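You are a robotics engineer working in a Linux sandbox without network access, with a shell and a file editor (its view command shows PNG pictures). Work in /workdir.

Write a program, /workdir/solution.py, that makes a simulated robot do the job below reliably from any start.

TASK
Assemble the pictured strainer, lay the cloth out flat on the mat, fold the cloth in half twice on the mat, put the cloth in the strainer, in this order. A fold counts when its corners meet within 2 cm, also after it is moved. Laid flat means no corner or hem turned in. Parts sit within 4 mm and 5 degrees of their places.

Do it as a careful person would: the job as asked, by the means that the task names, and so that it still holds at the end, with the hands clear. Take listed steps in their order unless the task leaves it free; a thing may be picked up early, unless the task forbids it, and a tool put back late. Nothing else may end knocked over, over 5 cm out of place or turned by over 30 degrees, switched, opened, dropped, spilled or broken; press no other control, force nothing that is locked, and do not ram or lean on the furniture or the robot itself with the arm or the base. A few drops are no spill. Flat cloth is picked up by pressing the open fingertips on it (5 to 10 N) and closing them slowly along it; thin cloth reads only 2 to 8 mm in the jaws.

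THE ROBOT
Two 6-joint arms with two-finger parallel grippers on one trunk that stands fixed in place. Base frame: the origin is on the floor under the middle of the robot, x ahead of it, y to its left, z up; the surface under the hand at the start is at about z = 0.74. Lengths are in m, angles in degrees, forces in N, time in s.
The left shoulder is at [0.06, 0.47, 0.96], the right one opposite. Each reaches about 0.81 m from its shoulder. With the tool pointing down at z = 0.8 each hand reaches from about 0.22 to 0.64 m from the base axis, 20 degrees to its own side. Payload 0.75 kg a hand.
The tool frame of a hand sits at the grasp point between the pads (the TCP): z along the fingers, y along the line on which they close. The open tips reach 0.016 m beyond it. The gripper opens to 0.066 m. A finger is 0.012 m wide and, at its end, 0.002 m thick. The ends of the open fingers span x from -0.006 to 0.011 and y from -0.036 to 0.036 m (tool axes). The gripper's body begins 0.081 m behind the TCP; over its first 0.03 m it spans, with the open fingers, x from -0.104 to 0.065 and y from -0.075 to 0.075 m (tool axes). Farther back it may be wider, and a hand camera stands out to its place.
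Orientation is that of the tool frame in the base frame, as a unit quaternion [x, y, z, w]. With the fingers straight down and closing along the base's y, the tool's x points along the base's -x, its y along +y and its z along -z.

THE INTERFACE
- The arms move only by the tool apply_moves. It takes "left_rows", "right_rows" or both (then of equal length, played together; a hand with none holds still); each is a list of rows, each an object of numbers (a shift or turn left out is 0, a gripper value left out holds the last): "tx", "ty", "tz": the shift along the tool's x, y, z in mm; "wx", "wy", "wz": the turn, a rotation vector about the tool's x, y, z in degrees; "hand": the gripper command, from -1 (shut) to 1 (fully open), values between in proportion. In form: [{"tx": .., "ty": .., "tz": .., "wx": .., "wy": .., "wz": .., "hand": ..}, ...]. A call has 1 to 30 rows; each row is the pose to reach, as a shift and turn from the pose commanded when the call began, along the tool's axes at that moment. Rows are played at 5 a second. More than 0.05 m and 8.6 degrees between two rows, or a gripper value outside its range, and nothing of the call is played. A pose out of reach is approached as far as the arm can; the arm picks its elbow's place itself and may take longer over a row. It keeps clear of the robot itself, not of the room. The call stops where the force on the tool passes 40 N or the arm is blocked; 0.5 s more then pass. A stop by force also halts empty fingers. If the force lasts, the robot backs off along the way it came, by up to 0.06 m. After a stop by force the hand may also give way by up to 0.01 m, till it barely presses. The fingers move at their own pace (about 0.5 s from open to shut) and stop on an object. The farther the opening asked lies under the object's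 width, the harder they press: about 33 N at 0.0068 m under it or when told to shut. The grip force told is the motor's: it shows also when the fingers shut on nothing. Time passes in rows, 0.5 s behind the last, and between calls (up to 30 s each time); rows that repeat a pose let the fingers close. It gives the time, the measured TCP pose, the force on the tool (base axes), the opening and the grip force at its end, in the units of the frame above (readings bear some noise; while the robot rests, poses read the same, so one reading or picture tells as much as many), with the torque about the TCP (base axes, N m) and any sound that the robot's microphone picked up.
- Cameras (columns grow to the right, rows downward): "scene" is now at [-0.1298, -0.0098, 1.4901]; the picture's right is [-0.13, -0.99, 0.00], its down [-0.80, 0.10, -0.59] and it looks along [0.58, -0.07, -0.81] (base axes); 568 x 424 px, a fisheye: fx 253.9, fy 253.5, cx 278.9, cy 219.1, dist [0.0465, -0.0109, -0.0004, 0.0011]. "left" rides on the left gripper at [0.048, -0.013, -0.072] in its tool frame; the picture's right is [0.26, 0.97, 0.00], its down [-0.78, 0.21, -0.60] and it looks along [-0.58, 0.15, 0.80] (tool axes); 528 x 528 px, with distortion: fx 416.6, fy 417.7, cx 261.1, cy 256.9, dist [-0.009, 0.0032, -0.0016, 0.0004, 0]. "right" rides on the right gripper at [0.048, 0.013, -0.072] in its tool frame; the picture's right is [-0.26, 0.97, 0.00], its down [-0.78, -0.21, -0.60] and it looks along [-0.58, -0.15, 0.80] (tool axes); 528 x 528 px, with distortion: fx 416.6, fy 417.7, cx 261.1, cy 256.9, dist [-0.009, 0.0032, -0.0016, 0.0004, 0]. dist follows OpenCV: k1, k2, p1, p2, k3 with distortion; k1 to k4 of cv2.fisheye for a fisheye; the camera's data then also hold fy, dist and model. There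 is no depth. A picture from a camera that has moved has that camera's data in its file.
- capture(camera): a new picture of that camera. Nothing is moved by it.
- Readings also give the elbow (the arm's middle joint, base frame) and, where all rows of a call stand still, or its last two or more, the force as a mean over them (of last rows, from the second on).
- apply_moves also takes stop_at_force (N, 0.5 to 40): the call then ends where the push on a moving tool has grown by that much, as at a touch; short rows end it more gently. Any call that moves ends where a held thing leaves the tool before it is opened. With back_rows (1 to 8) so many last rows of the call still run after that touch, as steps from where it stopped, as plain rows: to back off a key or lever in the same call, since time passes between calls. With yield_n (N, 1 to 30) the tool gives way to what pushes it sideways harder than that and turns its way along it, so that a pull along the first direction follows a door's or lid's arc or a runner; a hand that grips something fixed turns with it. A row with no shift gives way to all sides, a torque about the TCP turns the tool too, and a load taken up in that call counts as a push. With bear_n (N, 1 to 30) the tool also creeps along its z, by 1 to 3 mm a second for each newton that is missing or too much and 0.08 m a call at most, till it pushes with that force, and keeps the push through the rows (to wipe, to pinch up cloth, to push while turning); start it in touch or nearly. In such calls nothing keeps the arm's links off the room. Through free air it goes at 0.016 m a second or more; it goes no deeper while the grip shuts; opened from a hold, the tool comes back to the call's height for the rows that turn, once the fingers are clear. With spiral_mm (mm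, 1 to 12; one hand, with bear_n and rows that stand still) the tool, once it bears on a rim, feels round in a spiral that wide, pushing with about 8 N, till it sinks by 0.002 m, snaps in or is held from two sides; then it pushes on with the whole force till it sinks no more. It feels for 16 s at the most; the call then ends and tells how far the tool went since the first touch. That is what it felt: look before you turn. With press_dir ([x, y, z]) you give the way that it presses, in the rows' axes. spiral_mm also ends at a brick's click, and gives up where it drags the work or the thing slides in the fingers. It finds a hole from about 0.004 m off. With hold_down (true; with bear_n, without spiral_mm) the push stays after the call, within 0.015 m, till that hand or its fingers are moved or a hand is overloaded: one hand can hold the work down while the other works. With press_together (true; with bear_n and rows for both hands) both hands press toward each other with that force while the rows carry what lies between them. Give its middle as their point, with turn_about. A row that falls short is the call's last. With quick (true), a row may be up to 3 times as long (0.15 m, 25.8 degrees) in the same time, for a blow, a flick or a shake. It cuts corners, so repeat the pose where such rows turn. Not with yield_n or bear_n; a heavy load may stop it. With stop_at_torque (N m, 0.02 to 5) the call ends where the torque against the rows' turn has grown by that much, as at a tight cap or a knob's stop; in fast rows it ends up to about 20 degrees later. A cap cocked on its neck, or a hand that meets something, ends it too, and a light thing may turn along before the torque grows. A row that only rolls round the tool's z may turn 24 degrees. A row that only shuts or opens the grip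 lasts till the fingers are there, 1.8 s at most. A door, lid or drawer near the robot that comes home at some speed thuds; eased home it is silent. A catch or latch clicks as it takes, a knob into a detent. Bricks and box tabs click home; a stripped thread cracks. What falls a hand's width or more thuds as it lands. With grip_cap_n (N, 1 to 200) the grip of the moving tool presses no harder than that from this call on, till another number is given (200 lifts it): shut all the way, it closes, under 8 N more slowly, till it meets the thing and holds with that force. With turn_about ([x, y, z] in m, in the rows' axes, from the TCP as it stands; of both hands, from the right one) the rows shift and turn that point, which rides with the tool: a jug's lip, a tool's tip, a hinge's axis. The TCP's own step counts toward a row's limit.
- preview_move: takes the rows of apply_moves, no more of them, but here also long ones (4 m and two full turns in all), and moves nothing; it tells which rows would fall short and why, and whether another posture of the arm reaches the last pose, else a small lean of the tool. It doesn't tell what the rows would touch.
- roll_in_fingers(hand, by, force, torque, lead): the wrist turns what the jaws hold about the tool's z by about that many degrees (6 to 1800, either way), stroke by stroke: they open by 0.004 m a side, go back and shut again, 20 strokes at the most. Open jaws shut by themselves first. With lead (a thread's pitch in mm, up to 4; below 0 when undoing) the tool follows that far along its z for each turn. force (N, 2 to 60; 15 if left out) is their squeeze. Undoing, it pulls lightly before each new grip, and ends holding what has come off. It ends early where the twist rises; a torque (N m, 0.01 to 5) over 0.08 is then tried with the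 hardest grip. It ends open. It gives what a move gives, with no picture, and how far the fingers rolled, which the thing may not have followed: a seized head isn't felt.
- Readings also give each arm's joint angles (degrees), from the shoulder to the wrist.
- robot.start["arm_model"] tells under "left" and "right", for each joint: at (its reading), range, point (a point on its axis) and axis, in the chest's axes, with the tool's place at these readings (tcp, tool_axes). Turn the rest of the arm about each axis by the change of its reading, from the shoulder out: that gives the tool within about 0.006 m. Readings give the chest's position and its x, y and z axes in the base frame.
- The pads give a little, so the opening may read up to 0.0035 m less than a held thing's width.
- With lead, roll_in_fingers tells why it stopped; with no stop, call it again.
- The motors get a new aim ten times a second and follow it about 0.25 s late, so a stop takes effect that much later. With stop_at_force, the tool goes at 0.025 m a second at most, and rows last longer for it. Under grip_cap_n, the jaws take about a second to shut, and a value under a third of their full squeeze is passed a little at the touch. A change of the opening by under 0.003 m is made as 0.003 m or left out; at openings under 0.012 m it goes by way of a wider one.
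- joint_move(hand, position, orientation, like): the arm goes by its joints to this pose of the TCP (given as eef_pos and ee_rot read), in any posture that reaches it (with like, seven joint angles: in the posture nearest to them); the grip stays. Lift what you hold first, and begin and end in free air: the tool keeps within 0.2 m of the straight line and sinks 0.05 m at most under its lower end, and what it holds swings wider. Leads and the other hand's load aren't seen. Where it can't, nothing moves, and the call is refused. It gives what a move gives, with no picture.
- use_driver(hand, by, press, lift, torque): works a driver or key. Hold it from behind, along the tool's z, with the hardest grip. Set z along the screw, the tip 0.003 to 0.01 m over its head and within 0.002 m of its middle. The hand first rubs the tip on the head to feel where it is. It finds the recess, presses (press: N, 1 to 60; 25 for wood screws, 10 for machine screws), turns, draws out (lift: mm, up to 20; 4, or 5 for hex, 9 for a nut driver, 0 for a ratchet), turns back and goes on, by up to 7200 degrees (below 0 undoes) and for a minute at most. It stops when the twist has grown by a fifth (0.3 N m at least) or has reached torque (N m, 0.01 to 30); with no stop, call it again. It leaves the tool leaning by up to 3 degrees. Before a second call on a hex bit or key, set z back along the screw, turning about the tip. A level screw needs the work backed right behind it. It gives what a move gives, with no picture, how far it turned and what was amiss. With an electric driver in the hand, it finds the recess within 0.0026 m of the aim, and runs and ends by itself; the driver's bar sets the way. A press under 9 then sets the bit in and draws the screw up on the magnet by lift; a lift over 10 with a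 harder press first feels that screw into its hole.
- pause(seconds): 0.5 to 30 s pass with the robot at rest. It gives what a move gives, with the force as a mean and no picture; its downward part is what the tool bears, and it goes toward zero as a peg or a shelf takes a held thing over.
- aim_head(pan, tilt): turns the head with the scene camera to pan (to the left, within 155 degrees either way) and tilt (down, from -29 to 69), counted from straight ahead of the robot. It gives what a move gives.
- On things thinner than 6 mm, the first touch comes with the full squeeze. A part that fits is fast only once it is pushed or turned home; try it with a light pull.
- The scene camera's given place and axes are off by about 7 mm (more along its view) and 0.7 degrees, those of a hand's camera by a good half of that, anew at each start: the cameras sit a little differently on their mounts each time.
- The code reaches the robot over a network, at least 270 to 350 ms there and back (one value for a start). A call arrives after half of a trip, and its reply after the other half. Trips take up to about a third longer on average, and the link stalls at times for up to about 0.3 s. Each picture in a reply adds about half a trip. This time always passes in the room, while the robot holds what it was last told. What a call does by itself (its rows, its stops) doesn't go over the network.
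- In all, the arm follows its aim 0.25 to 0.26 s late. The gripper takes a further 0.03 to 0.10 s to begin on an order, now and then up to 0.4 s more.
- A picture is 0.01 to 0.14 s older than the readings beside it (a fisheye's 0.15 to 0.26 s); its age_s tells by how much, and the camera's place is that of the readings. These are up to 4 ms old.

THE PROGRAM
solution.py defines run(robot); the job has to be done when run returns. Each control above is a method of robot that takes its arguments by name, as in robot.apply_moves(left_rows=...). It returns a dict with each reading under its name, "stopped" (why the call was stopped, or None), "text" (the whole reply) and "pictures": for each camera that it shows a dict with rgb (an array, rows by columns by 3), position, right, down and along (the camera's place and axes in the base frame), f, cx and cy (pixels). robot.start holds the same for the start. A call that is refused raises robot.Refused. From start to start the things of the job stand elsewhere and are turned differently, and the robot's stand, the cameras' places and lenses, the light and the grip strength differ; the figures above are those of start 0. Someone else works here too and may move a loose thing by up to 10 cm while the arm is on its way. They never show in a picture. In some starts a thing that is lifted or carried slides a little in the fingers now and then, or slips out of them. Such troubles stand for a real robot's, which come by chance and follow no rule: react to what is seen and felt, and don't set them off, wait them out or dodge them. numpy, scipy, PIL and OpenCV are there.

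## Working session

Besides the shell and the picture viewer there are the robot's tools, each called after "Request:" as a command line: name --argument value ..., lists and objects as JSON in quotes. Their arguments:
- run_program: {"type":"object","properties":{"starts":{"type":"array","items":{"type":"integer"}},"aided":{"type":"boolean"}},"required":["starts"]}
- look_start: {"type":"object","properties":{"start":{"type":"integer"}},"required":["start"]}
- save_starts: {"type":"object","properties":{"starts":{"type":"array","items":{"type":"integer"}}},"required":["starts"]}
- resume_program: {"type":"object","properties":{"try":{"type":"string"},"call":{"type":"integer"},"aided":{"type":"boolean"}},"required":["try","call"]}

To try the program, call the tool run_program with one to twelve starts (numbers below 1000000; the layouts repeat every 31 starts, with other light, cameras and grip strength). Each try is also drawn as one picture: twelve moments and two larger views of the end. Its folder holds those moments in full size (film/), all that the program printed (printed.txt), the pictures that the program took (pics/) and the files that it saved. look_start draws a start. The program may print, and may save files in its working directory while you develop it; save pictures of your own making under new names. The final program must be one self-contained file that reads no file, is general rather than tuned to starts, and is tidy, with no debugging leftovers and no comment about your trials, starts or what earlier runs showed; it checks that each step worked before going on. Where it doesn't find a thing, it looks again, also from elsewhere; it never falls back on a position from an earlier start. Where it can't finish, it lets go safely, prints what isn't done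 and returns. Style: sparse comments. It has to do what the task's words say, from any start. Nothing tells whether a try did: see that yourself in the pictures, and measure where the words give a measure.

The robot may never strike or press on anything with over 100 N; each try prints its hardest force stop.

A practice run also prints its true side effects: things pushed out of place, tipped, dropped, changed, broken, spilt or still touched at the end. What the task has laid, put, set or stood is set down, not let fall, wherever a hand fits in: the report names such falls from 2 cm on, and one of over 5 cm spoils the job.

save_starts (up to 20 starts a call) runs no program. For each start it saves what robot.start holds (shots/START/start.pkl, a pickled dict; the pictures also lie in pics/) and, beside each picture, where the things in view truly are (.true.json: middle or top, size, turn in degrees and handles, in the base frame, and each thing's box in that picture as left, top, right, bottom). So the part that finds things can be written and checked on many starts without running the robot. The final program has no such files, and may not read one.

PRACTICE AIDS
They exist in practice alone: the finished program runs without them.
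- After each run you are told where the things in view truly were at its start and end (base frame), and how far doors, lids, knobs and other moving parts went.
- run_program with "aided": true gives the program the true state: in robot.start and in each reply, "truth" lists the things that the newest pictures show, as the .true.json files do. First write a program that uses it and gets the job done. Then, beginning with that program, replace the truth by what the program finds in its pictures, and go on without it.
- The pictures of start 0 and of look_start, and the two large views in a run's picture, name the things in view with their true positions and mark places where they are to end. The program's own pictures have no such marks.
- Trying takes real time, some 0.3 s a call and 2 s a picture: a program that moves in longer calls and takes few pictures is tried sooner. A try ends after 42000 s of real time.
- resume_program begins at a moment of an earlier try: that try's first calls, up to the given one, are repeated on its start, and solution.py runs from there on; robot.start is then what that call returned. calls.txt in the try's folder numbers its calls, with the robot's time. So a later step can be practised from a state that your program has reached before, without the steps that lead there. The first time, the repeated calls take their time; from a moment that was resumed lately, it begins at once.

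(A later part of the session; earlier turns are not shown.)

```bash
cd /workdir && cat src/30_fit.py src/40_parts.py
```

```text
# ---------------------------------------------------------------- fitting shapes to pictures

class Shape:
    """A rigid thing made of boxes (low corner, high corner; mm), with points along their edges."""

    def __init__(self, boxes, feature, keep=None, spacing=6):
        self.boxes = np.array(boxes, float) / 1000
        self.feature = feature
        points, tangents = [], []
        for box in self.boxes:
            for axis, ends in itertools.product(range(3), itertools.product((0, 1), repeat=2)):
                length = box[1, axis] - box[0, axis]
                count = int(length * 1000 / (spacing if length > 0.04 else 3))
                edge = np.tile(box[np.insert(ends, axis, 0), range(3)], (count, 1))
                edge[:, axis] += (np.arange(count) + 0.5) * length / max(count, 1)
                points.append(edge)
                tangents.append(np.tile(np.eye(3)[axis], (count, 1)))
        points, tangents = np.concatenate(points), np.concatenate(tangents)
        kept = np.ones(len(points), bool) if keep is None else keep(points * 1000)
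        self.points, self.tangents = points[kept], tangents[kept]

    def depth(self, T, eye, targets):
        """How far along the rays from the eye to the targets the thing is met (1 is at the target)."""
        origin = apply(inverse(T), eye)
        rays = apply(inverse(T), targets) - origin
        t = (self.boxes - origin)[None] / np.where(np.abs(rays) < 1e-9, 1e-9, rays)[:, None, None]
        enter, leave = t.min(2).max(2), t.max(2).min(2)
        return np.where((enter < leave) & (leave > 0), enter, np.inf).min(1)

    def outline(self, view, T, others=()):
        """The edge points on the visible silhouette: their indices, pixels and outward pixel normals."""
        P = apply(T, self.points)
        side = unit(np.cross(self.tangents @ T[:3, :3].T, P - view.eye)) * 0.0005
        a, b = (np.isfinite(self.depth(T, view.eye, P + s * side)) for s in (1, -1))
        on = a != b
        P, side, tangents = P[on], (side * np.where(a, -1, 1)[:, None])[on], self.tangents[on] @ T[:3, :3].T
        beyond = P + side * norm(P - view.eye)[:, None] / view.f[0] * 5000
        free = ~np.isfinite(self.depth(T, view.eye, beyond))
        for shape, S in others:
            free &= shape.depth(S, view.eye, beyond) > (99 if shape.feature is self.feature else 1)
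            free &= shape.depth(S, view.eye, P - side) > 1
        pixels = view.project(P)
        normals = unit(view.project(P + 0.001 * tangents) - pixels)[:, ::-1] * [1, -1]
        normals *= np.sign(((view.project(P + side) - pixels) * normals).sum(1))[:, None]
        free &= view.sample(~view.hidden, pixels) > 0.99
        return np.flatnonzero(on)[free], pixels[free], normals[free]

    def edges(self, view, T, reach, others=(), innermost=False):
        """Where the outline is seen, up to reach (m) away: points, pixels, normals, and which sought and found run along y."""
        chosen, pixels, normals = self.outline(view, T, others)
        points, lengthwise = self.points[chosen], self.tangents[chosen, 1] > 0
        half = 1.5 if view.fisheye else 2.5
        reach = max(1.5, reach * view.f[0] / norm(T[:3, 3] - view.eye))
        k = int(2 * half)
        steps = np.arange(-int(2 * reach) - k, int(2 * reach) + k + 1) / 2
        line = pixels[:, None] + normals[:, None] * steps[None, :, None]
        value = view.sample(self.feature(view), line)
        bad = view.sample(view.hidden | view.dark, line, 1) > 0.5
        if innermost:
            value = np.minimum.accumulate(np.where(bad, 1, value), 1)
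        drop = np.where(bad[:, :-2 * k] | bad[:, 2 * k:], 0, value[:, :-2 * k] - value[:, 2 * k:])
        drop += 0.3 * (value[:, k - 1:-k - 1] - value[:, k + 1:len(steps) - k + 1]) * (drop > 0)
        best = np.argmax(drop * (1 - 0.4 * (steps[k:-k] / reach) ** 2), 1)
        index = np.arange(len(points))
        window = line[index[:, None], best[:, None] + np.arange(2 * k + 1)]
        colour = np.stack([view.sample(view.rgb[..., c], window) for c in range(3)], -1)
        contrast = colour[:, 0] - colour[:, -1]
        share = ((colour - colour[:, -1:]) * contrast[:, None]).sum(2) / ((contrast ** 2).sum(1)[:, None] + 1)
        found = window[:, 0] + normals * (np.clip(share, 0, 1).sum(1) / 2 - 0.25)[:, None]
        good = drop[index, best] > 0.45
        clear = ~bad[:, len(steps) // 2 - k] & ~bad[:, len(steps) // 2 + k]
        return points[good], found[good], normals[good], lengthwise[clear | good], lengthwise[good]

    def distance(self, T, points):
        own = apply(inverse(T), points)[:, None]
        return norm(np.maximum(np.maximum(self.boxes[:, 0] - own, own - self.boxes[:, 1]), 0)).min()


def fit(shapes, views, T, spread, reaches=(0.012, 0.006, 0.003, 0.002), others=()):
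    """The pose near T that matches the views, and the share of the outline that agrees with it both ways."""
    spread, x = np.asarray(spread, float), np.zeros(6)
    pairs = list(itertools.product(shapes, views))

    def residuals(x):
        S = nudged(T, x * spread)
        return np.concatenate([misfit(view, S, edges) for (_, view), edges in zip(pairs, seen)]) / 1.5

    for reach in reaches:
        seen = [shape.edges(view, nudged(T, x * spread), reach, others) for shape, view in pairs]
        x = least_squares(residuals, x, max(0.5, reach * 250), 3)
    sought, found = (np.concatenate([edges[k] for edges in seen]) for k in (3, 4))
    found = found[np.abs(residuals(x)) < 1]
    agree = min((found == way).sum() / max(6, (sought == way).sum()) for way in (False, True))
    dbg_fit(pairs, nudged(T, x * spread), seen, agree)  # DBG
    return nudged(T, x * spread), agree


def search(plan, image, bands, angles):
    """Best score and angle in each cell for a pattern of bands (weight, from and to |x|, from and to |y|; mm)."""
    size = int(np.hypot(max(b[2] for b in bands), max(b[4] for b in bands)) / 1000 / plan.step) + 1
    grid = np.stack(np.mgrid[-size:size + 1, -size:size + 1], -1) * plan.step * 1000
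    scores = []
    for angle in angles:
        x, y = np.abs(grid @ spin(angle)[:2, :2]).transpose(2, 0, 1)
        masks = [(x >= x0) & (x <= x1) & (y >= y0) & (y <= y1) for _, x0, x1, y0, y1 in bands]
        kernel = sum(band[0] * mask / mask.sum() for band, mask in zip(bands, masks))
        scores.append(cv2.filter2D(np.float32(image), -1, np.float32(kernel), borderType=cv2.BORDER_CONSTANT))
    return np.max(scores, 0), np.asarray(angles)[np.argmax(scores, 0)]


def best_pose(plan, score, angle, z=TABLE):
    cell = np.unravel_index(np.argmax(score), score.shape)
    return pose(at(plan.place(cell), z), spin(angle[cell])), score[cell]


def hull(plan, views, feature):
    """The least of a feature over the views that see each cell."""
    maps = [plan.map(view, feature(view)) for view in views]
    least = np.min([np.where(seen, value, np.inf) for value, seen in maps], 0)
    return np.where(np.isfinite(least), least, 0)


def misfit(view, T, edges):
    points, pixels, normals = edges[:3]
    return ((view.project(apply(T, points)) - pixels) * normals).sum(1)


def ramp(value, low, high):
    return np.clip((value - low) / (high - low), 0, 1)


def woodiness(view):
    return ramp(view.red, -0.05, 0.12) * ramp(view.blue, -0.12, -0.25)


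def blueness(view):
    return ramp(view.blue - 0.5 * view.red, -0.2, 0.02)


ON_TABLE = [0.02, 0.02, 1e-5, 1e-5, 1e-5, 0.1]
MAT = Shape([[(-175, -175, -4), (175, 175, 0)]], woodiness, lambda p: np.abs(p[:, :2]).min(1) < 155, spacing=10)
MAT_OFF_SIEVE = Shape(MAT.boxes * 1000, woodiness, lambda p: (np.abs(p[:, :2]).min(1) < 155) & (p[:, 1] < 140), spacing=10)
MAT_HALF = 0.175
MAT_COLOUR = np.exp([0.24, 0.0, -0.44])


# ---------------------------------------------------------------- calibration on the mat

# Point looked at (from the mat's middle, y toward the arm), yaw from the arm's bearing, lean, sideways lean, distance.
CALIBRATION_VIEWS = [(-0.02, 0.03, 0, 5, 0, 0.42), (-0.10, 0.10, -50, -15, 10, 0.30), (0.04, 0.08, 45, 0, -15, 0.30),
                     (-0.06, 0.02, 10, 25, 0, 0.24), (-0.08, 0.08, 95, -10, -20, 0.32), (0.03, 0.10, -90, -10, 22, 0.28),
                     (-0.10, 0.11, 0, -28, 0, 0.24), (0.00, 0.02, -35, 12, 25, 0.34)]


def find_mat(rig):
    for tilt in (45, 52, 38):
        rig.take(rig.robot.aim_head(pan=0, tilt=tilt))
        view = rig.look()
        plan = Plan([0.5, 0, MAT_TOP], 0.4, 0.7, 0.003)
        wood, _ = plan.map(view, woodiness(view))
        mask = largest(cv2.morphologyEx((wood > 0.5).astype(np.uint8), cv2.MORPH_OPEN, disc(13)))
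        if mask.any():
            centre, size, angle = plan.box(mask)
            if np.abs(size - 2 * MAT_HALF).max() < 0.06:
                return pose(centre, spin(wrap(angle, 90))), view
    raise Failed('the mat was not found')


def white_balance(views, mat):
    plan = Plan(mat[:3, 3], 0.13, 0.13, 0.01)
    colours = np.concatenate([rgb[seen] for rgb, seen in (plan.map(view, view.raw) for view in views)])
    colours = colours[(colours.max(1) < 245) & (colours.min(1) > 40)]
    if len(colours) < 50:
        return np.ones(3)
    return np.clip(MAT_COLOUR / np.median(colours / colours[:, 1:2], 0), 0.85, 1.15)


def cork_matches(views, mat, span):
    """Pairs of rays, from two views each, that meet the same spot of the mat's grain."""
    plan, half = Plan(mat[:3, 3], 0.19, 0.19, 0.0008), 20
    grain, clear, detail = [], [], []
    for view in views:
        grey, wood, seen = plan.map(view, view.raw[..., 1:].mean(2), woodiness(view))
        detail.append((view.eye[2] - MAT_TOP) / norm(plan.points - view.eye) ** 2)
        good = seen & (blur(wood, 2) > 0.3) & (detail[-1] > 1.2)
        grain.append((blur(grey, 1.2) - blur(grey, 5)) * good)
        clear.append(cv2.erode(good.astype(np.uint8), np.ones((2 * half + 7,) * 2)))
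    spots = [[] for _ in views]
    pairs = []
    for i, j in itertools.product(range(62, plan.shape[0] - 61, 35), repeat=2):
        seen = [k for k in range(len(views)) if clear[k][i, j]]
        if len(seen) < 2:
            continue
        first = max(seen, key=lambda k: detail[k][i, j])
        patch = grain[first][i - half:i + half + 1, j - half:j + half + 1]
        spots[first].append((i, j))
        for k in set(seen) - {first}:
            wide = half + span
            score = cv2.matchTemplate(grain[k][i - wide:i + wide + 1, j - wide:j + wide + 1], patch, cv2.TM_CCOEFF_NORMED)
            a, b = np.unravel_index(np.argmax(score), score.shape)
            if score[a, b] > 0.45 and 0 < min(a, b) and max(a, b) < 2 * span:
                fine = [(s[0] - s[2]) / (2 * (s[0] - 2 * s[1] + s[2]) - 1e-9) for s in (score[a - 1:a + 2, b], score[a, b - 1:b + 2])]
                spots[k].append((i + a - span + fine[0], j + b - span + fine[1]))
                pairs.append([(first, len(spots[first]) - 1), (k, len(spots[k]) - 1)])
    rays = [view.own_rays(view.project(plan.place(s))) if s else np.zeros((0, 3)) for view, s in zip(views, spots)]
    offsets = np.cumsum([0] + [len(s) for s in spots])
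    return rays, np.array([[offsets[k] + n for k, n in pair] for pair in pairs], int).reshape(-1, 2)


def calibrate(rig):
    """Find the errors of both arms and all cameras from pictures of the mat. Returns the mat's pose."""
    rig.park()
    mat, scene = find_mat(rig)
    rig.scene_balance = white_balance([scene], mat)
    views = []
    for arm in rig.arms:
        own = []
        for dx, dy, yaw, lean, sideways, distance in CALIBRATION_VIEWS:
            for inward in np.arange(0, 0.2, 0.02):
                target = mat[:3, 3] + [dx, dy * arm.side, 0]
                target -= toward(arm.bearing(target)) * inward
                look = arm.bearing(target) + yaw * arm.side
                R = turn(toward(look) * np.radians(-sideways * arm.side)) @ tool_down(look, lean)
                T = arm.viewpoint(target, R, distance)
                if arm.reach(T, margin=6) is not None:
                    rig.travel({arm: T})
                    own.append(rig.look(arm))
                    break
        rig.park(arm)
        brightest = np.sort([blur(view.raw.max(2), 1) for view in own], 0)[-2]
        arm.fingers = cv2.dilate(cv2.morphologyEx((brightest < 105).astype(np.uint8), cv2.MORPH_OPEN, disc(4)), disc(4)) > 0
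        arm.balance = white_balance(own, mat)
        for view in own:
            view.hidden = arm.fingers
            view.develop(arm.balance)
        views += own
    scene.develop(rig.scene_balance)

    def use(x):
        for arm, errors in zip(rig.arms, (x[:18], x[18:36])):
            arm.set_errors(errors * ERROR_SPREAD)
        for view in views:
            view.T = view.arm.tool(view.q) @ view.arm.mount
        rig.scene_error = x[36:42] * np.r_[[0.006] * 3, [0.01] * 3]
        scene.T = nudged(scene.given, rig.scene_error)
        return nudged(mat, np.r_[x[42:44] * 0.03, 0, 0, 0, x[44] * 0.05])

    def residuals(x):
        S = use(x)
        r = [misfit(view, S, edges) / 2 for view, edges in zip(views + [scene], outlines)]
        if len(pairs):
            spots = np.concatenate([view.land(own, MAT_TOP) for view, own in zip(views, rays)])
            r.append((spots[pairs[:, 0]] - spots[pairs[:, 1]])[:, :2].ravel() / 0.0008)
        return np.concatenate(r)

    x = np.zeros(45)
    x = x + DBG.get('x0', 0)  # DBG
    for coarse in (MAT_OFF_SIEVE, MAT, MAT_OFF_SIEVE, MAT):
        pairs = []
        for reach, span, scale in ((0.06, 0, 15), (0.04, 0, 6), (0.025, 0, 3), (0.012, 0, 2),
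                                   (0.006, 24, 2), (0.004, 16, 1), (0.003, 6, 0.4)):
            S = use(x)
            outlines = [(MAT if span else coarse).edges(view, S, reach, innermost=True) for view in views + [scene]]
            if span:
                rays, pairs = cork_matches(views, S, span)
            x = least_squares(residuals, x, scale, 3)
            dbg('calib', reach, len(pairs), np.median(np.abs(residuals(x))), np.percentile(np.abs(residuals(x)), 90))  # DBG
        if np.percentile(np.abs(residuals(x)), 90) < 1.2:
            break
    if np.median(np.abs(residuals(x))) > 0.6:
        raise Failed('the arms could not be calibrated on the mat')
    dbg('errors', x, use(x)[:3, 3])  # DBG
    return use(x)



# ---------------------------------------------------------------- the parts of the strainer

def mirrored(*boxes):
    """The boxes and their mirror images in y."""
    return list(boxes) + [[(a[0], -b[1], a[2]), (b[0], -a[1], b[2])] for a, b in boxes]


def frame(outer, inner, low, high):
    return mirrored([(-outer, inner, low), (outer, outer, high)]) + [
        [(inner, -outer, low), (outer, outer, high)], [(-outer, -outer, low), (-inner, outer, high)]]


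def off_notches(p):
    return (np.abs(p[:, :2]).min(1) < 100) & ((np.abs(p[:, 0]) > 100) | (np.abs(wrap(p[:, 0], 75)) > 13))


def lit_blue(view):
    return blueness(view) + view.light


def lit_wood(view):
    return 0.5 * woodiness(view) + view.light


# Each part's origin is in the middle of its underside. Rails and notches run along y.
DISH = Shape(frame(120, 113, 0, 50), blueness)
DISH_RIM = Shape([[(-120, -120, 47.5), (120, 120, 48)], [(-118, -118, 48), (118, 118, 50)]], lit_blue, off_notches)
RAIL = Shape([[(-8, -136, 8), (8, 136, 24)]] + mirrored([(-8, 122, 0), (8, 136, 8)], [(-8, 110, 24), (8, 136, 34)]), woodiness)
SIEVE = Shape(frame(108, 101, 0, 36), woodiness, lambda p: (np.abs(p[:, :2]).max(1) > 107) & ((p[:, 2] > 1) | off_notches(p)))
SIEVE_RIM = Shape(frame(108, 101, 35.5, 36), lit_wood, lambda p: (p[:, 2] > 35.9) & (np.abs(p[:, :2]).max(1) < 102))
RAIL_SEATS = [pose([x, 0, 0.034]) for x in (-0.075, 0, 0.075)]
SIEVE_SEAT = pose([0, 0, 0.051])
MESH_HEIGHT = 0.011


def find_dish(rig):
    """The dish's pose, and a picture from above it."""
    for tilt in (45, 52):
        rig.take(rig.robot.aim_head(pan=0, tilt=tilt))
        plan = Plan([0.48, -0.2, TABLE + 0.04], 0.26, 0.5, 0.004)
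        image = hull(plan, [rig.look()], blueness)
        T, score = best_pose(plan, *search(plan, image, [(1, 0, 116, 0, 116), (-0.4, 128, 148, 0, 116), (-0.4, 0, 116, 128, 148)],
                                           range(-42, 45, 3)))
        if score > 0.45:
            views = rig.look_at(rig.right, at(T[:3, 3], 0.79), 0, -18, 0.37, -0.2)
            T, agree = fit([DISH_RIM], views, T, ON_TABLE, (0.02, 0.01, 0.004, 0.002))
            dbg('dish', score, agree, T[:3, 3], heading(T[:, 0]), truth('stoneware dish'))  # DBG
            if agree > 0.4:
                return T, views
            rig.park(rig.right)
    raise Failed('the dish was not found')


def find_rails(views, dish, mat, count, others):
    """Up to count rails that stand on the table."""
    plan = Plan([0.58, dish[1, 3], TABLE + 0.018], 0.42, 0.42, 0.002)
    image = hull(plan, views, woodiness)
    image[np.abs(apply(inverse(mat), plan.points)[..., :2]).max(-1) < MAT_HALF] = 0
    bands = [(1, 0, 5, 0, 132), (-0.5, 14, 20, 0, 132), (-0.2, 0, 6, 142, 156)]
    score, angle = search(plan, image, bands, np.arange(-90, 90, 1.5))
    score[(np.abs(apply(inverse(dish), plan.points)[..., :2]).max(-1) < 0.125) | (plan.points[..., 0] < 0.28)] = 0
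    rails = []
    for _ in range(count + 3):
        T, value = best_pose(plan, score, angle)
        own = apply(inverse(T), plan.points)
        score[(np.abs(own[..., 0]) < 0.014) & (np.abs(own[..., 1]) < 0.2)] = 0
        if value < 0.5 or len(rails) == count:
            break
        T, agree = fit([RAIL], views, T, ON_TABLE, (0.008, 0.004, 0.002), others + [(RAIL, S) for S in rails])
        dbg('rail', value, agree, T[:3, 3], heading(T[:, 0]))  # DBG
        if agree > 0.3:
            rails.append(T)
    dbg_image('rails', np.uint8(image * 255))  # DBG
    return rails


def find_sieve(views, centre, z, half=0.3):
    """The sieve's pose, up to a quarter turn, where it stands at height z."""
    plan = Plan(at(centre, z + 0.036), half, half, 0.002)
    light, wood, seen = plan.map(views[0], views[0].light, woodiness(views[0]))
    ridge = ramp(light - cv2.morphologyEx(light, cv2.MORPH_ERODE, disc(4)), 0.1, 0.5) * wood * seen
    bands = [(0.5, 101, 108, 0, 104), (0.5, 0, 104, 101, 108), (-0.5, 0, 85, 0, 85)]
    T, score = best_pose(plan, *search(plan, ridge, bands, np.arange(-45, 45, 1.5)), z)
    T, agree = fit([SIEVE_RIM], views, T, ON_TABLE, (0.006, 0.003, 0.002))
    dbg_image('sieve', np.uint8(ridge * 255))  # DBG
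    dbg('sieve', score, agree, T[:3, 3], heading(T[:, 0]), truth('strainer'))  # DBG
    return T if score > 0.3 and agree > 0.5 else None


def notch_contrast(views, sieve):
    """How much darker or less wooden the notches' places are than the wall beside them, on the walls at +y and -y."""
    values = [0.0]
    for view, side in itertools.product(views, (1, -1)):
        if side * apply(inverse(sieve), view.eye)[1] < 0.16:
            continue
        for x in (-75, 0, 75):
            spots = [[[x + dx + fine, 108 * side, z] for fine in (-3, 0, 3) for z in (2.5, 4, 5.5)] for dx in (0, -17, 17)]
            pixels = view.project(apply(sieve, np.array(spots) / 1000))
            if view.sample(~view.hidden, pixels).min() > 0.99:
                notch, before, after = view.sample(view.light + 2 * view.red, pixels).mean(1)
                values.append(min(before, after) - notch)
    return np.median(values[1:] or values)
```

```bash
cd /workdir && cat src/50_assembly.py src/85_dbg.py build.py exp/e2.py replay.py calls.py mont.py
```

```text
# ---------------------------------------------------------------- assembling

IN_HAND = np.r_[0.004, 0.008, 0.003, np.radians([4, 12, 2])]
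NEAR_SEAT = np.r_[0.004, 0.004, 0.004, np.radians([1.5, 3, 1.5])]


def finger_points(opening):
    return np.array([[x * (0.006 + 0.15 * back), side * (opening / 2 + outer * (0.002 + 0.42 * back)), TIP - back]
                     for back in np.arange(0, 0.07, 0.004) for side in (1, -1) for x in (1, -1) for outer in (0, 1)])


def plan_grasp(arm, middle, looks, thickness, depth, rolls, obstacles):
    """The most upright reachable tool pose astride a bar that keeps the fingers off the obstacles, and its opening."""
    best = np.inf, None, None
    for look, roll, pitch in itertools.product(looks, rolls, range(-24, 25, 6)):
        cost = abs(roll) / 8 + abs(pitch) / 12
        R = turn(toward(look) * np.radians(roll)) @ tool_down(look, pitch)
        T = pose(middle + R[:, 2] * (depth - TIP), R)
        if cost > best[0] or any(arm.reach(S, margin=4) is None for S in (T, shifted(T, UP * 0.07), backed(T, 0.09))):
            continue
        opening = thickness * (np.cos(np.radians(roll)) + abs(np.sin(np.radians(roll)))) + 0.012
        room = min([1] + [shape.distance(S, apply(T, finger_points(opening))) for shape, S in obstacles])
        cost += 700 * max(0, 0.004 - room) + abs(arm.reach(T)[5]) / 10
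        if cost < best[0]:
            best = cost, T, opening
    if best[1] is None:
        raise Failed(f'a part lies out of the {arm.name} arm\'s reach')
    return best[1:]


def offset(shape, A, B):
    return norm(apply(A, shape.points) - apply(B, shape.points)).max()


class Assembly:
    def __init__(self, rig, mat):
        self.rig, self.mat = rig, mat
        self.dish = None
        self.filled = []
        self.loose = []
        self.side_yaws = [-62, -92]

    def fixed(self):
        return [(DISH, self.dish)] + [(RAIL, self.dish @ seat) for seat in self.filled]

    def stand_by(self):
        self.rig.travel({self.rig.left: pose([0.3, self.mat[1, 3] + 0.2, 1.0], tool_down(-65, 10))}, FULL_OPEN)

    def side_views(self, target):
        """The left hand's pictures from two sides of the dish, whose pose they renew."""
        self.side_yaws.reverse()
        views = sum((self.rig.look_at(self.rig.left, target, yaw, 15, 0.37, 0) for yaw in self.side_yaws), [])
        dish, agree = fit([DISH_RIM], views, self.dish, ON_TABLE, (0.008, 0.004, 0.002), self.fixed()[1:])
        dbg('side dish', len(views), agree, mm(difference(dish, self.dish)))  # DBG
        if agree > 0.25:
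            self.dish = dish
        return views

    def close_on(self, arm, grasp, opening, widths):
        """Go down to the grasp and shut; if the jaws do not hold what they should, come back up."""
        rig = self.rig
        rig.move(arm, backed(grasp, 0.035), width=opening)
        rig.settle([arm], 0.0012, 0.7, 3)
        if rig.move(arm, grasp, step=0.012) and (rig.settle([arm], 0.0015, 0.7, 2) or rig.arrived(arm, 0.005, 2)):
            dbg('at grasp', mm(difference(arm.tool(), grasp)), arm.width, opening)  # DBG
            rig.grip([arm], 0)
            dbg('gripped', arm.width, arm.grip_force, mm(difference(arm.tool(), grasp)))  # DBG
            if widths[0] < arm.width < widths[1]:
                return True
            rig.grip([arm], opening)
        rig.move(arm, backed(grasp, 0.09))
        return False

    def let_go(self, arm, opening):
        self.rig.grip([arm], opening)
        self.rig.move(arm, backed(arm.tool(arm.goal), 0.04), step=0.015)
        self.rig.rise(arm, 0.07, FULL_OPEN)

    def measure_held(self, shapes, held, target):
        """The held part's pose in the right hand, or None if it is not seen there."""
        views, tool = self.side_views(target), self.rig.right.tool()
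        best = 0, None
        for slide, tilt in itertools.product((0, -0.02, 0.02), (0, -0.12, 0.12)):
            guess = tool @ pose([slide, 0, 0], turn([0, tilt, 0])) @ held
            part, agree = fit(shapes, views, guess, IN_HAND, others=self.fixed())
            best = max(best, (agree, part), key=lambda b: b[0])
            if agree > 0.6:
                break
        dbg('held', best[0], best[1] is not None and mm(difference(best[1], tool @ held)))  # DBG
        return inverse(tool) @ best[1] if best[0] > 0.3 else None

    def lower_into(self, shapes, held, seat, stops):
        """Bring the held part over its seat, stop at the given heights to line it up, and ease it in."""
        rig, arm = self.rig, self.rig.right
        for _ in range(5):
            hover = shifted(self.dish @ seat, UP * stops[0]) @ inverse(held)
            if not rig.move(arm, hover, step=0.03) or arm.width < 0.003:
                return False
            measured = self.measure_held(shapes, held, (self.dish @ seat)[:3, 3] + UP * 0.03)
            if measured is None:
                continue
            change, held = offset(shapes[0], held, measured), measured
            if change > 0.015:
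                continue
            goal = self.dish @ seat @ inverse(held)
            for height in stops[1:]:
                rig.move(arm, shifted(goal, UP * height), step=0.008)
                rig.settle([arm], 0.0009, 0.35, 4)
                dbg('stop', height, mm(difference(arm.tool(), goal)))  # DBG
            if self.ease_in(goal):
                return True
            rig.rise(arm, stops[0])
        rig.move(arm, shifted(self.dish @ seat, UP * 0.008) @ inverse(held), step=0.008)
        return False

    def ease_in(self, goal):
        rig, arm = self.rig, self.rig.right
        rig.move(arm, goal, step=0.003, force=-2 * UP)
        for size in (0.7, 1.2, None):
            dbg('eased', mm(difference(arm.tool(), goal)))  # DBG
            if arm.tool()[2, 3] - goal[2, 3] < 0.002:
                return True
            if size is None or rig.stopped:
                return False
            wiggles = [(4, 0, 0), (0, 0, 0), (-4, 0, 0), (0, 0, 0), (0, 3, 2), (0, 0, 0), (0, -3, -2), (0, 0, 0)]
            rig.move(arm, *(nudged(goal, size * np.array([x / 1000, y / 1000, 0, 0, 0, np.radians(a)])) for x, y, a in wiggles),
                     step=0.003, force=-2 * UP)

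    def inspect(self, shapes, seat):
        """Where the released part is seen (None if not near its seat), and whether it sits in the seat."""
        views = self.side_views((self.dish @ seat)[:3, 3] + UP * 0.02)
        part, agree = fit(shapes, views, self.dish @ seat, NEAR_SEAT, others=self.fixed())
        dbg('inspect', agree, mm(difference(part, self.dish @ seat)), offset(shapes[0], part, self.dish @ seat))  # DBG
        return (part, offset(shapes[0], part, self.dish @ seat) < 0.0035) if agree > 0.35 else (None, False)

    # ------------------------------------------------------------ rails

    def survey(self):
        rig = self.rig
        rig.park()
        self.dish, views = find_dish(rig)
        for yaw, shift in ((-90, 0.0), (90, 0.05)):
            views += rig.look_at(rig.right, [0.65, self.dish[1, 3] + shift, TABLE], yaw, -15, 0.42, -0.2)
        self.loose = find_rails(views, self.dish, self.mat, 3 - len(self.filled), self.fixed())
        self.loose.sort(key=lambda T: T[0, 3])
        dbg('true rails', [(t['centre'], t['yaw']) for t in truth('bearer rail') or []])  # DBG

    def take_rail(self, rail, spread):
        """Pick the rail up; returns its pose in the hand, or None."""
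        rig, arm = self.rig, self.rig.right
        obstacles = self.fixed() + [(RAIL, T) for T in self.loose]

        def plan(rail):
            look = wrap(heading(rail[:, 0]), 180) - 90
            return plan_grasp(arm, apply(rail, [0, 0, 0.016]), [look], 0.016, 0.0085, range(-44, 45, 4), obstacles)

        rig.travel({arm: backed(plan(rail)[0], 0.09)}, FULL_OPEN)
        seen, agree = fit([RAIL], [rig.look(arm)], rail, spread, (0.008, 0.004, 0.002), obstacles)
        dbg('rail again', agree, mm(difference(seen, rail)))  # DBG
        if agree < 0.4:
            return None
        grasp, opening = plan(seen)
        dbg('grasp', grasp[:3, 3], grasp[:3, 2], opening)  # DBG
        if not self.close_on(arm, grasp, opening, (0.011, 0.025)):
            return None
        held = inverse(arm.tool()) @ seen
        if arm.width < 0.017:
            across = held[:3, 0] * np.sign(held[1, 0])
            R = turn(unit(np.cross(across, [0, 1, 0])) * np.arccos(np.clip(across[1], -1, 1))) @ held[:3, :3]
            held = pose(apply(held, [0, 0, 0.016]) * [1, 0, 1] - R[:, 2] * 0.016, R)
        rig.rise(arm, TABLE + 0.072 - seen[2, 3])
        return held

    def place_rail(self, seat):
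        rig, rail = self.rig, None
        for _ in range(8):
            spread = NEAR_SEAT
            if rail is None:
                if not self.loose:
                    self.survey()
                if not self.loose:
                    continue
                rail, spread = self.loose.pop(0), ON_TABLE
            self.stand_by()
            held, rail = self.take_rail(rail, spread), None
            if held is not None:
                self.lower_into([RAIL], held, seat, (0.034, 0.019, 0.011))
                self.let_go(rig.right, 0.03)
                rail, done = self.inspect([RAIL], seat)
                if done:
                    self.filled.append(seat)
                    return
            if rail is None:
                self.loose = []
        raise Failed('a rail could not be set into its notches')

    # ------------------------------------------------------------ sieve

    def ground(self, p):
        return MAT_TOP if np.abs(apply(inverse(self.mat), p)[:2]).max() < MAT_HALF else TABLE

    def sight_sieve(self, arm, place, distance=0.36):
        for _ in range(2):
            views = self.rig.look_at(arm, at(place, 0.776), arm.bearing(place), -18, distance, -0.2)
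            sieve = find_sieve(views, place, self.ground(place)) if views else None
            if sieve is None or norm(sieve[:2, 3] - place[:2]) < 0.06:
                break
            place = sieve[:3, 3]
        return sieve

    def notch_side(self, sieve):
        """The sieve's pose with the notched walls on its y axis."""
        options, views = [sieve, sieve @ pose([0, 0, 0], spin(90))], []
        for yaw in (45, 80, 15):
            look = yaw + heading(sieve[:, 0])
            views += self.rig.look_at(self.rig.left, sieve[:3, 3] - toward(look) * 0.08, look, 12, 0.33, 0)
            contrasts = [notch_contrast(views, T) for T in options]
            dbg('notches', len(views), contrasts)  # DBG
            if abs(contrasts[0] - contrasts[1]) > 0.15:
                break
        return options[int(np.argmax(contrasts))]

    def take_sieve(self, arm, sieve, wall):
        """Grip the middle of a wall (its heading from the sieve's x); returns the sieve's pose in the hand, or None."""
        def plan(sieve):
            looks = heading(sieve[:, 0]) + wall + np.array([90, -90])
            return plan_grasp(arm, apply(sieve, toward(wall) * 0.1045 + UP * 0.026), looks, 0.012, 0.01, [0], [])

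        self.rig.travel({arm: backed(plan(sieve)[0], 0.1)}, FULL_OPEN)
        seen, agree = fit([SIEVE_RIM], [self.rig.look(arm)], sieve, ON_TABLE, (0.006, 0.003, 0.002))
        dbg('sieve again', agree, mm(difference(seen, sieve)))  # DBG
        if agree > 0.4 and self.close_on(arm, *plan(seen), (0.003, 0.011)):
            return inverse(arm.tool()) @ seen

    def fetch_sieve(self, place):
        """The left hand stands the sieve on the mat, where the right hand reaches it, with its notches along y."""
        rig, arm = self.rig, self.rig.left
        for shift in (0.33, 0.1, 0.5):
            sieve = self.sight_sieve(arm, self.mat[:3, 3] + [-0.06, shift, 0], 0.42)
            if sieve is not None:
                break
        else:
            return False
        sieve = self.notch_side(sieve)
        rig.rise(arm, 0.06)
        if norm(apply(sieve, [0, 0.1, 0]) - arm.shoulder) > norm(apply(sieve, [0, -0.1, 0]) - arm.shoulder) or sieve[1, 1] < -0.8:
            sieve = sieve @ pose([0, 0, 0], spin(180))
        held = self.take_sieve(arm, sieve, 90)
        if held is None:
            return False
        start, high = arm.tool(arm.goal) @ held, MAT_TOP + 0.035
        clear = at([place[0, 3], self.mat[1, 3] + 0.03], high)
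        turns = [pose(clear, spin(a)) for a in np.linspace(heading(start[:, 0]), heading(place[:, 0]), 5)]
        route = [shifted(start, UP * 0.04)] + turns + [shifted(place, UP * 0.035)]
        carried = rig.move(arm, *(T @ inverse(held) for T in route), step=0.025)
        dbg('carried', carried, arm.width, mm(difference(arm.tool(), arm.tool(arm.goal))))  # DBG
        rig.look()  # DBG
        if carried:
            rig.move(arm, place @ inverse(held), step=0.007, force=-2 * UP)
        self.let_go(arm, 0.026)
        return carried

    def place_sieve(self):
        rig, arm = self.rig, self.rig.right
        middle = self.mat[:3, 3]
        place = pose([middle[0] - 0.065, np.clip(0, middle[1] - 0.05, middle[1] + 0.05), MAT_TOP], self.dish[:3, :3])
        sieve = None
        for _ in range(8):
            if sieve is None:
                rig.park()
                if not self.fetch_sieve(place):
                    continue
                rig.park(rig.left)
                sieve = self.sight_sieve(arm, place[:3, 3])
                if sieve is None:
                    continue
            else:
                self.stand_by()
            held, sieve = self.take_sieve(arm, sieve, 180), None
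            if held is None:
                continue
            rig.rise(arm, TABLE + 0.095 - (arm.tool() @ held)[2, 3])
            self.lower_into([SIEVE, SIEVE_RIM], held, SIEVE_SEAT, (0.04, 0.021, 0.010))
            self.let_go(arm, 0.024)
            sieve, done = self.inspect([SIEVE, SIEVE_RIM], SIEVE_SEAT)
            if done:
                return
        raise Failed('the sieve could not be set on the rails')


def assemble(rig, mat):
    """Returns the sieve's pose."""
    work = Assembly(rig, mat)
    for seat in RAIL_SEATS:
        work.place_rail(seat)
    work.place_sieve()
    rig.park()
    return work.dish @ SIEVE_SEAT

# ---- debugging (development builds only)
import pickle, time, os, traceback
DBG = dict(calls=[], notes=[], t=0.0, truth={}, n=0, pics=0, file=None, draw=os.environ.get('DRAW'))
np.set_printoptions(suppress=True, precision=4, linewidth=200)


def dbg(*a):
    if DBG['file'] is None:
        DBG['file'] = open(os.environ.get('DBGLOG', 'dbg.txt'), 'w')
    print(f"[{DBG['n']} {DBG['t']:.0f}s p{DBG['pics']}]", *[np.round(x, 4) if isinstance(x, (float, np.ndarray)) else x for x in a], file=DBG['file'], flush=True)


def note(tag, **k):
    DBG['notes'].append((tag, DBG['n'], k))


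def dbg_view(view):
    view.index = DBG['pics']
    note('view', index=view.index, T=view.T, arm=view.arm.name if view.arm else None, cloth=DBG['truth'].get('cloth'))


def dbg_play(rig, paths, forces, last):
    if rig.stopped:
        dbg('STOPPED', rig.stopped)
    for arm in paths:
        if last:
            note('play', arm=arm.name, goal=arm.goal, q=arm.q, aim=arm.aim, way=arm.way, bias=arm.bias, n=len(paths[arm]), force=(forces or {}).get(arm), T=arm.tool(), G=arm.tool(arm.goal), width=arm.width)


def dbg_fit(pairs, T, seen, agree):
    if DBG['draw']:
        ims = {}
        for (shape, view), e in zip(pairs, seen):
            k = 3 if view.fisheye else 1.5
            if view not in ims:
                ims[view] = cv2.resize(np.ascontiguousarray(view.raw[..., ::-1]), None, fx=k, fy=k, interpolation=cv2.INTER_CUBIC)
            for pts, col in ((shape.outline(view, T)[1], (255, 0, 0)), (e[1], (0, 0, 255))):
                for u in pts:
                    cv2.circle(ims[view], tuple(int(x) for x in np.clip(((u + .5) * k - .5) * 8, -9999, 99999)), 9, col, -1, cv2.LINE_AA, 3)
        DBG['fits'] = DBG.get('fits', 0) + 1
        for view, im in ims.items():
            cv2.putText(im, f'{agree:.2f}', (5, 40), 0, 0.8, (0, 255, 255), 2)
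            cv2.imwrite(f"{DBG['draw']}/fit_{DBG['fits']:03d}_{view.index:03d}.png", im)


def mm(d):
    return np.round(np.asarray(d) * ([1000] * 3 + [57.3] * 3)[:len(d)], 1)


def dbg_image(name, im):
    if DBG['draw']:
        cv2.imwrite(f"{DBG['draw']}/{name}_{DBG['pics']:03d}.png", im)


def truth(name):
    return DBG['truth'].get(name)


class Recorder:
    def __init__(s, robot):
        s.robot, s.start, s.Refused = robot, robot.start, robot.Refused
        s.keep(robot.start)

    def keep(s, r):
        DBG['t'] = r.get('time_s', DBG['t'])
        names = {t['name'] for t in r.get('truth') or []}
        for n in names:
            DBG['truth'][n] = [t for t in r['truth'] if t['name'] == n]

    def __getattr__(s, name):
        def call(**k):
            try:
                r = getattr(s.robot, name)(**k)
            except s.Refused as e:
                DBG['calls'].append((name, k, str(e))); dbg('REFUSED', name, e)
                raise
            DBG['n'] += 1; DBG['pics'] += len(r['pictures']); s.keep(r)
            DBG['calls'].append((name, k, {a: (b if a != 'pictures' else {c: {x: y for x, y in p.items() if x != 'rgb'} for c, p in b.items()}) for a, b in r.items()}))
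            if 'sound' in r['text'] or 'heard' in r['text']:
                dbg('SOUND', [l for l in r['text'].split('\n') if 'sound' in l or 'heard' in l])
            return r
        return call


def recorded(fn):
    def run(robot):
        t0 = time.process_time()
        try:
            fn(Recorder(robot))
        except BaseException:
            dbg(traceback.format_exc())
            raise
        finally:
            dbg('cpu', time.process_time() - t0)
            if not os.environ.get('DBGLOG'):
                pickle.dump((robot.start, DBG['calls'], DBG['notes']), open('log.pkl', 'wb'))
    return run

"""build.py MAIN [final]: concatenates src/ with the given main into solution.py"""
import sys,glob,re
main=sys.argv[1]; final=len(sys.argv)>2
parts=[f for f in sorted(glob.glob('/workdir/src/[0-8]*.py')) if not(final and 'dbg' in f)]+[main]
s=''.join(open(f).read() for f in parts)
if final: s=''.join(l for l in s.splitlines(True) if not l.rstrip().endswith('# DBG')); s=re.sub(r'\n{4,}','\n\n\n',s).rstrip()+'\n'
else: s+='\n\nrun = recorded(run)\n'
open('/workdir/solution.py','w').write(s); compile(s,'solution.py','exec')


def run(robot):
    rig = Rig(robot)
    mat = calibrate(rig)
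    try:
        assemble(rig, mat)
    except Failed as e:
        dbg('FAILED', e, traceback.format_exc()); print('FAILED', e)
    rig.look()
"""replay.py RUN_DIR [draw]: runs solution.py on the logged replies of a try"""
import sys,os,pickle,glob,cv2,numpy as np,runpy,shutil
class End(BaseException): pass
class Fake:
    class Refused(Exception): pass
    def __init__(s,d):
        s.start,s.calls,s.notes=pickle.load(open(d+'/log.pkl','rb')); s.i=0
        s.pics=[f for f in sorted(glob.glob(d+'/pics/*.png'),key=lambda f:int(os.path.basename(f).split('_')[0])) if not os.path.basename(f).startswith('000_')]
        n=sum(len(c[2]['pictures']) for c in s.calls if not isinstance(c[2],str)); s.pics=s.pics[len(s.pics)-n:]; s.k=0
    def __getattr__(s,name):
        def call(**k):
            if s.i>=len(s.calls) or s.calls[s.i][0]!=name: raise End(f'replay ends at call {s.i}')
            r=s.calls[s.i][2]; s.i+=1
            if isinstance(r,str): raise s.Refused(r)
            r=dict(r); r['pictures']={c:dict(p) for c,p in r['pictures'].items()}
            for c,p in r['pictures'].items():
                assert c in s.pics[s.k]; p['rgb']=cv2.imread(s.pics[s.k])[...,::-1].copy(); s.k+=1
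            return r
        return call
def module(path='/workdir/solution.py'):
    os.environ.setdefault('DBGLOG','/dev/stdout')
    import importlib.util
    sp=importlib.util.spec_from_file_location('sol',path); m=importlib.util.module_from_spec(sp); sp.loader.exec_module(m); return m
if __name__=='__main__':
    if len(sys.argv)>2:
        shutil.rmtree('/workdir/draw',ignore_errors=True); os.makedirs('/workdir/draw'); os.environ['DRAW']='/workdir/draw'
    try: module().run(Fake(sys.argv[1]))
    except End as e: print(e)
import pickle,numpy as np,sys
np.set_printoptions(suppress=True,precision=1,linewidth=200)
start,calls,notes=pickle.load(open(f'runs/{sys.argv[1]}/log.pkl','rb'))
a,b=int(sys.argv[2]),int(sys.argv[3]); arms=sys.argv[4:] or ['right']
N={(n,k['arm']):k for t,n,k in notes if t=='play'}
for i,(name,k,r) in enumerate([c for c in calls if not isinstance(c[2],str)],1):
    if a<=i<=b:
        for arm in arms:
            if name=='apply_moves' and arm+'_rows' in k:
                p=N.get((i,arm))
                print(i,arm[0],round(r['time_s'],1),len(k[arm+'_rows']),'T',p and p['T'][:3,3]*1000,'-G',p and (p['T']-p['G'])[:3,3]*1000,'w',r[arm+'_width'],r[arm+'_grasp_force'],'F',r[arm+'_ft_force'],r['stopped'] or '')
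import sys,cv2,numpy as np,os
def mont(files,out,cols=3,scale=1.0,rot=False):
    ims=[]
    for f in files:
        im=cv2.imread(f) if isinstance(f,str) else f
        if rot: im=cv2.rotate(im,cv2.ROTATE_180)
        if scale!=1: im=cv2.resize(im,None,fx=scale,fy=scale,interpolation=cv2.INTER_CUBIC if scale>1 else cv2.INTER_AREA)
        im=np.ascontiguousarray(im)
        if isinstance(f,str): cv2.putText(im,os.path.basename(f)[:-4],(4,14),0,0.5,(0,0,255),1)
        ims.append(im)
    H=max(i.shape[0] for i in ims);W=max(i.shape[1] for i in ims)
    rows=-(-len(ims)//cols)
    o=np.zeros((rows*H,cols*W,3),np.uint8)
    for k,i in enumerate(ims):
        o[k//cols*H:k//cols*H+i.shape[0],k%cols*W:k%cols*W+i.shape[1]]=i
    cv2.imwrite(out,o)
if __name__=='__main__':
    a=sys.argv[1:]
    rot='-r' in a
    a=[x for x in a if x!='-r']
    mont(a[3:],a[0],int(a[1]),float(a[2]),rot)
```

```bash
cd /workdir && ls runs shots shots/0 shots/0/pics && cat shots/0/pics/000_scene.true.json | head -c 3500; ls runs/00[3-7]*/ | head -80
```

```text
runs:
002_start0
003_start0
004_start1
004_start2
004_start3
004_start5
005_start0
005_start1
005_start4
006_start0
006_start4
007_start0
007_start1
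007_start4
007_start9
008_start0
008_start1
008_start10
008_start11
008_start2
008_start3
008_start4
008_start5
008_start6
008_start7
008_start8
008_start9

shots:
0
1
10
11
12
13
14
15
2
3
4
5
6
7
8
9

shots/0:
pics
start.pkl

shots/0/pics:
000_left.json
000_left.png
000_left.true.json
000_right.json
000_right.png
000_right.true.json
000_scene.json
000_scene.png
000_scene.true.json
{"time_s": 0.0, "things": [{"name": "bearer rail", "centre": [0.568, -0.399, 0.757], "size": [0.272, 0.016, 0.034], "yaw": -91.0, "tilt": 0, "foot_top_z": [0.74, 0.774], "box": [318, 171, 381, 186]}, {"name": "bearer rail", "centre": [0.756, -0.447, 0.757], "size": [0.272, 0.016, 0.034], "yaw": -93.0, "tilt": 0, "foot_top_z": [0.74, 0.774], "box": [358, 146, 376, 155]}, {"name": "bearer rail", "centre": [0.659, -0.173, 0.757], "size": [0.272, 0.016, 0.034], "yaw": -86.0, "tilt": 0, "foot_top_z": [0.74, 0.774], "box": [262, 160, 325, 175]}, {"name": "strainer", "centre": [0.387, 0.274, 0.758], "size": [0.216, 0.216, 0.036], "yaw": -86.0, "tilt": 0, "foot_top_z": [0.74, 0.776], "box": [150, 198, 213, 263]}, {"name": "cloth", "centre": [0.605, 0.208, 0.757], "corners": [[0.541, 0.286, 0.743], [0.604, 0.084, 0.748], [0.667, 0.108, 0.748], [0.647, 0.301, 0.741]], "top_z": 0.786, "own_corners": [[0.647, 0.301, 0.741], [0.632, 0.202, 0.741], [0.604, 0.084, 0.748], [0.618, 0.283, 0.747]], "lies_open": 0.27, "box": [183, 170, 230, 200]}, {"name": "mat", "top": [0.453, -0.05, 0.744], "size": [0.35, 0.35], "yaw": 90.0}, {"name": "strain sieve", "top": [0.387, 0.274, 0.751], "size": [0.202, 0.202], "yaw": -86.0}, {"name": "stoneware dish", "centre": [0.398, -0.375, 0.765], "size": [0.24, 0.24, 0.05], "yaw": -90.0, "tilt": 0, "foot_top_z": [0.74, 0.79], "box": [320, 180, 397, 243]}]}runs/003_start0/:
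calls.txt
film
film.png
log.pkl
pics
printed.txt
solution.py

runs/004_start1/:
calls.txt
film
film.png
log.pkl
pics
printed.txt
solution.py

runs/004_start2/:
calls.txt
film
film.png
log.pkl
pics
printed.txt
solution.py

runs/004_start3/:
calls.txt
film
film.png
log.pkl
pics
printed.txt
solution.py

runs/004_start5/:
calls.txt
film
film.png
log.pkl
pics
printed.txt
solution.py

runs/005_start0/:
ba.pkl
calls.txt
film
film.png
log.pkl
pics
printed.txt
solution.py

runs/005_start1/:
calls.txt
film
film.png
pics
printed.txt
solution.py

runs/005_start4/:
ba.pkl
calls.txt
film
film.png
log.pkl
pics
printed.txt
solution.py

runs/006_start0/:
calls.txt
film
film.png
pics
printed.txt
rec.pkl
```

View /workdir/start0/pics/000_scene.png

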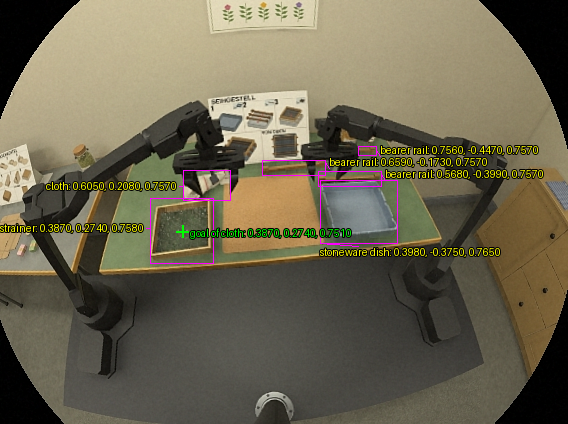

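```bash
cd /workdir && ls runs/004_start1/pics runs/004_start2/pics runs/003_start0/pics | head -90; sed -n '/^def run/,$p' runs/004_start1/solution.py
```

```text
runs/003_start0/pics:
000_left.json
000_left.png
000_right.json
000_right.png
000_scene.json
000_scene.png
004_left.json
004_left.png
007_left.json
007_left.png
012_left.json
012_left.png
016_scene.json
016_scene.png
017_left.json
017_left.png
019_right.json
019_right.png
026_right.json
026_right.png
027_scene.json
027_scene.png

runs/004_start1/pics:
000_left.json
000_left.png
000_right.json
000_right.png
000_scene.json
000_scene.png
005_scene.json
005_scene.png
007_left.json
007_left.png
011_left.json
011_left.png
013_left.json
013_left.png
016_left.json
016_left.png
020_scene.json
020_scene.png
021_left.json
021_left.png
023_right.json
023_right.png

runs/004_start2/pics:
000_left.json
000_left.png
000_right.json
000_right.png
000_scene.json
000_scene.png
005_scene.json
005_scene.png
007_left.json
007_left.png
011_left.json
011_left.png
013_left.json
013_left.png
016_left.json
016_left.png
020_scene.json
020_scene.png
021_left.json
021_left.png
023_right.json
023_right.png
def run(robot):
    b=Bot(robot)
    b.head(0,45)
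    b.jm('right',[0.3,-0.35,1.0],down())
    b.jm('left',[0.3,0.4,1.0],down())
    b.cap('scene')
    t=b.thing('cloth')[0]; c=np.array(t['centre']); k=np.array(t['own_corners'][0])
    b.jm('left',[c[0]-0.10,c[1]+0.02,0.95],down(0,10))
    b.cap('left')
    d=(c-k)[:2]; d/=np.linalg.norm(d)
    g=k[:2]+d*0.018
    R=down(0,-25)
    b.move('left',[g[0]-0.02,g[1],0.80],R)
    b.move('left',[g[0]-0.01,g[1],0.78],R)
    b.cap('left')
    r=b.move('left',[g[0]+0.0,g[1],0.735],R,step=0.01,stop_at_force=8); print(b.st('left'))
    b.cap('left')
    r=b.grip('left',[0.5,0,-0.5,-1,-1],bear_n=6); print(r['text'])
    b.cap('left')
    b.move('left',[g[0]-0.05,g[1]-0.03,0.95]); print(b.st('left'))
    b.move('left',[0.42,0.15,1.22],down(-45,-45)); print(b.st('left'))
    b.cap('scene'); print(b.thing('cloth'))
    b.cap('left')
    b.jm('right',[0.25,-0.15,1.0],down(60,-55))
    b.cap('right'); print(b.thing('cloth'))
    b.save()
```

View /workdir/runs/004_start1/film.png

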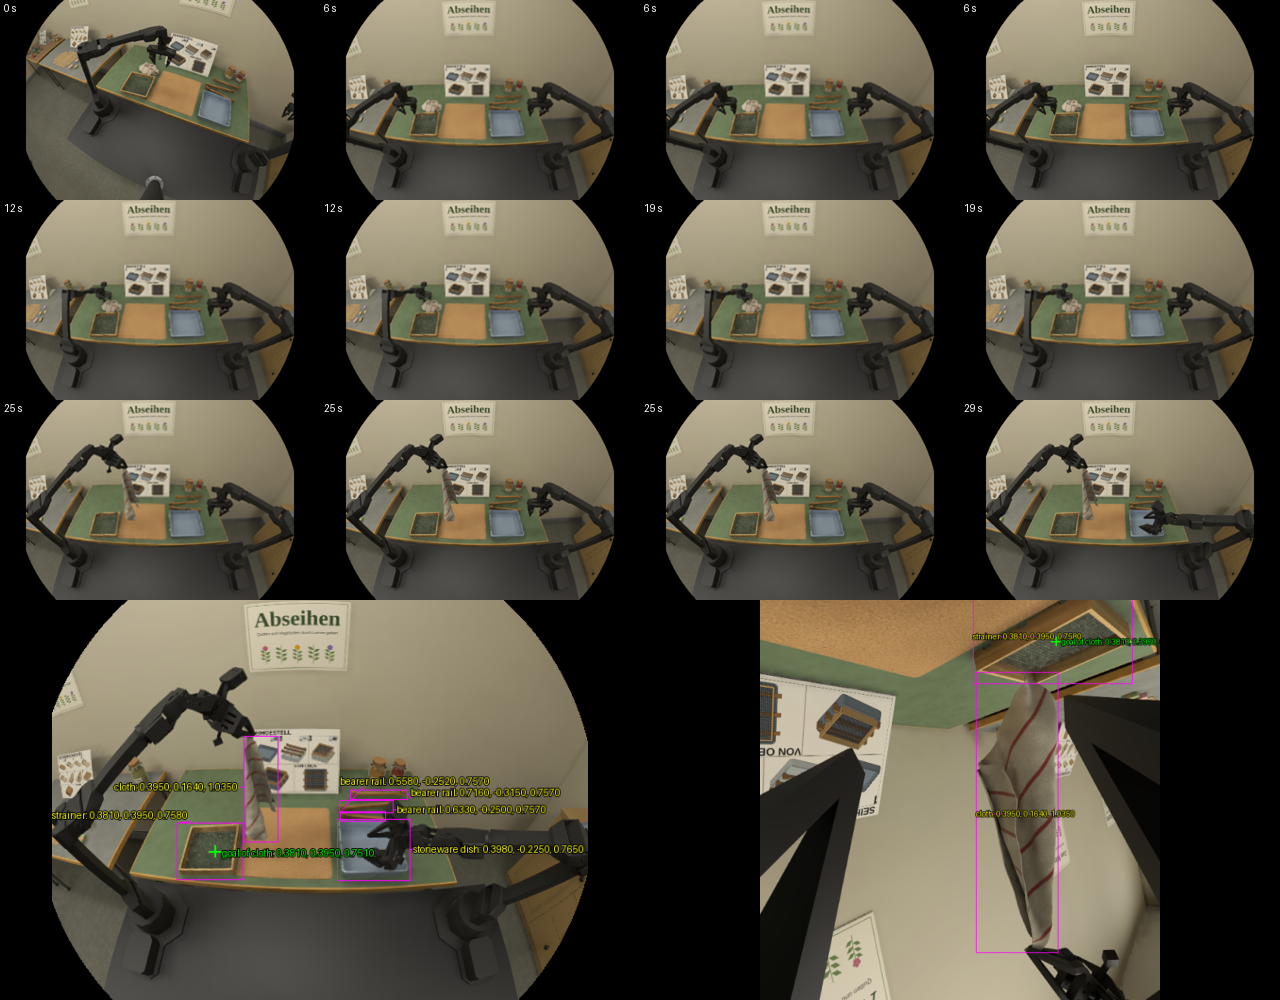

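```bash
cd /workdir && python3 mont.py v/a.png 4 0.75 runs/004_start{1,2,3,5}/pics/007_left.png runs/004_start{1,2,3,5}/pics/016_left.png runs/004_start{1,2,3,5}/pics/023_right.png
```

```text
(no output)
```

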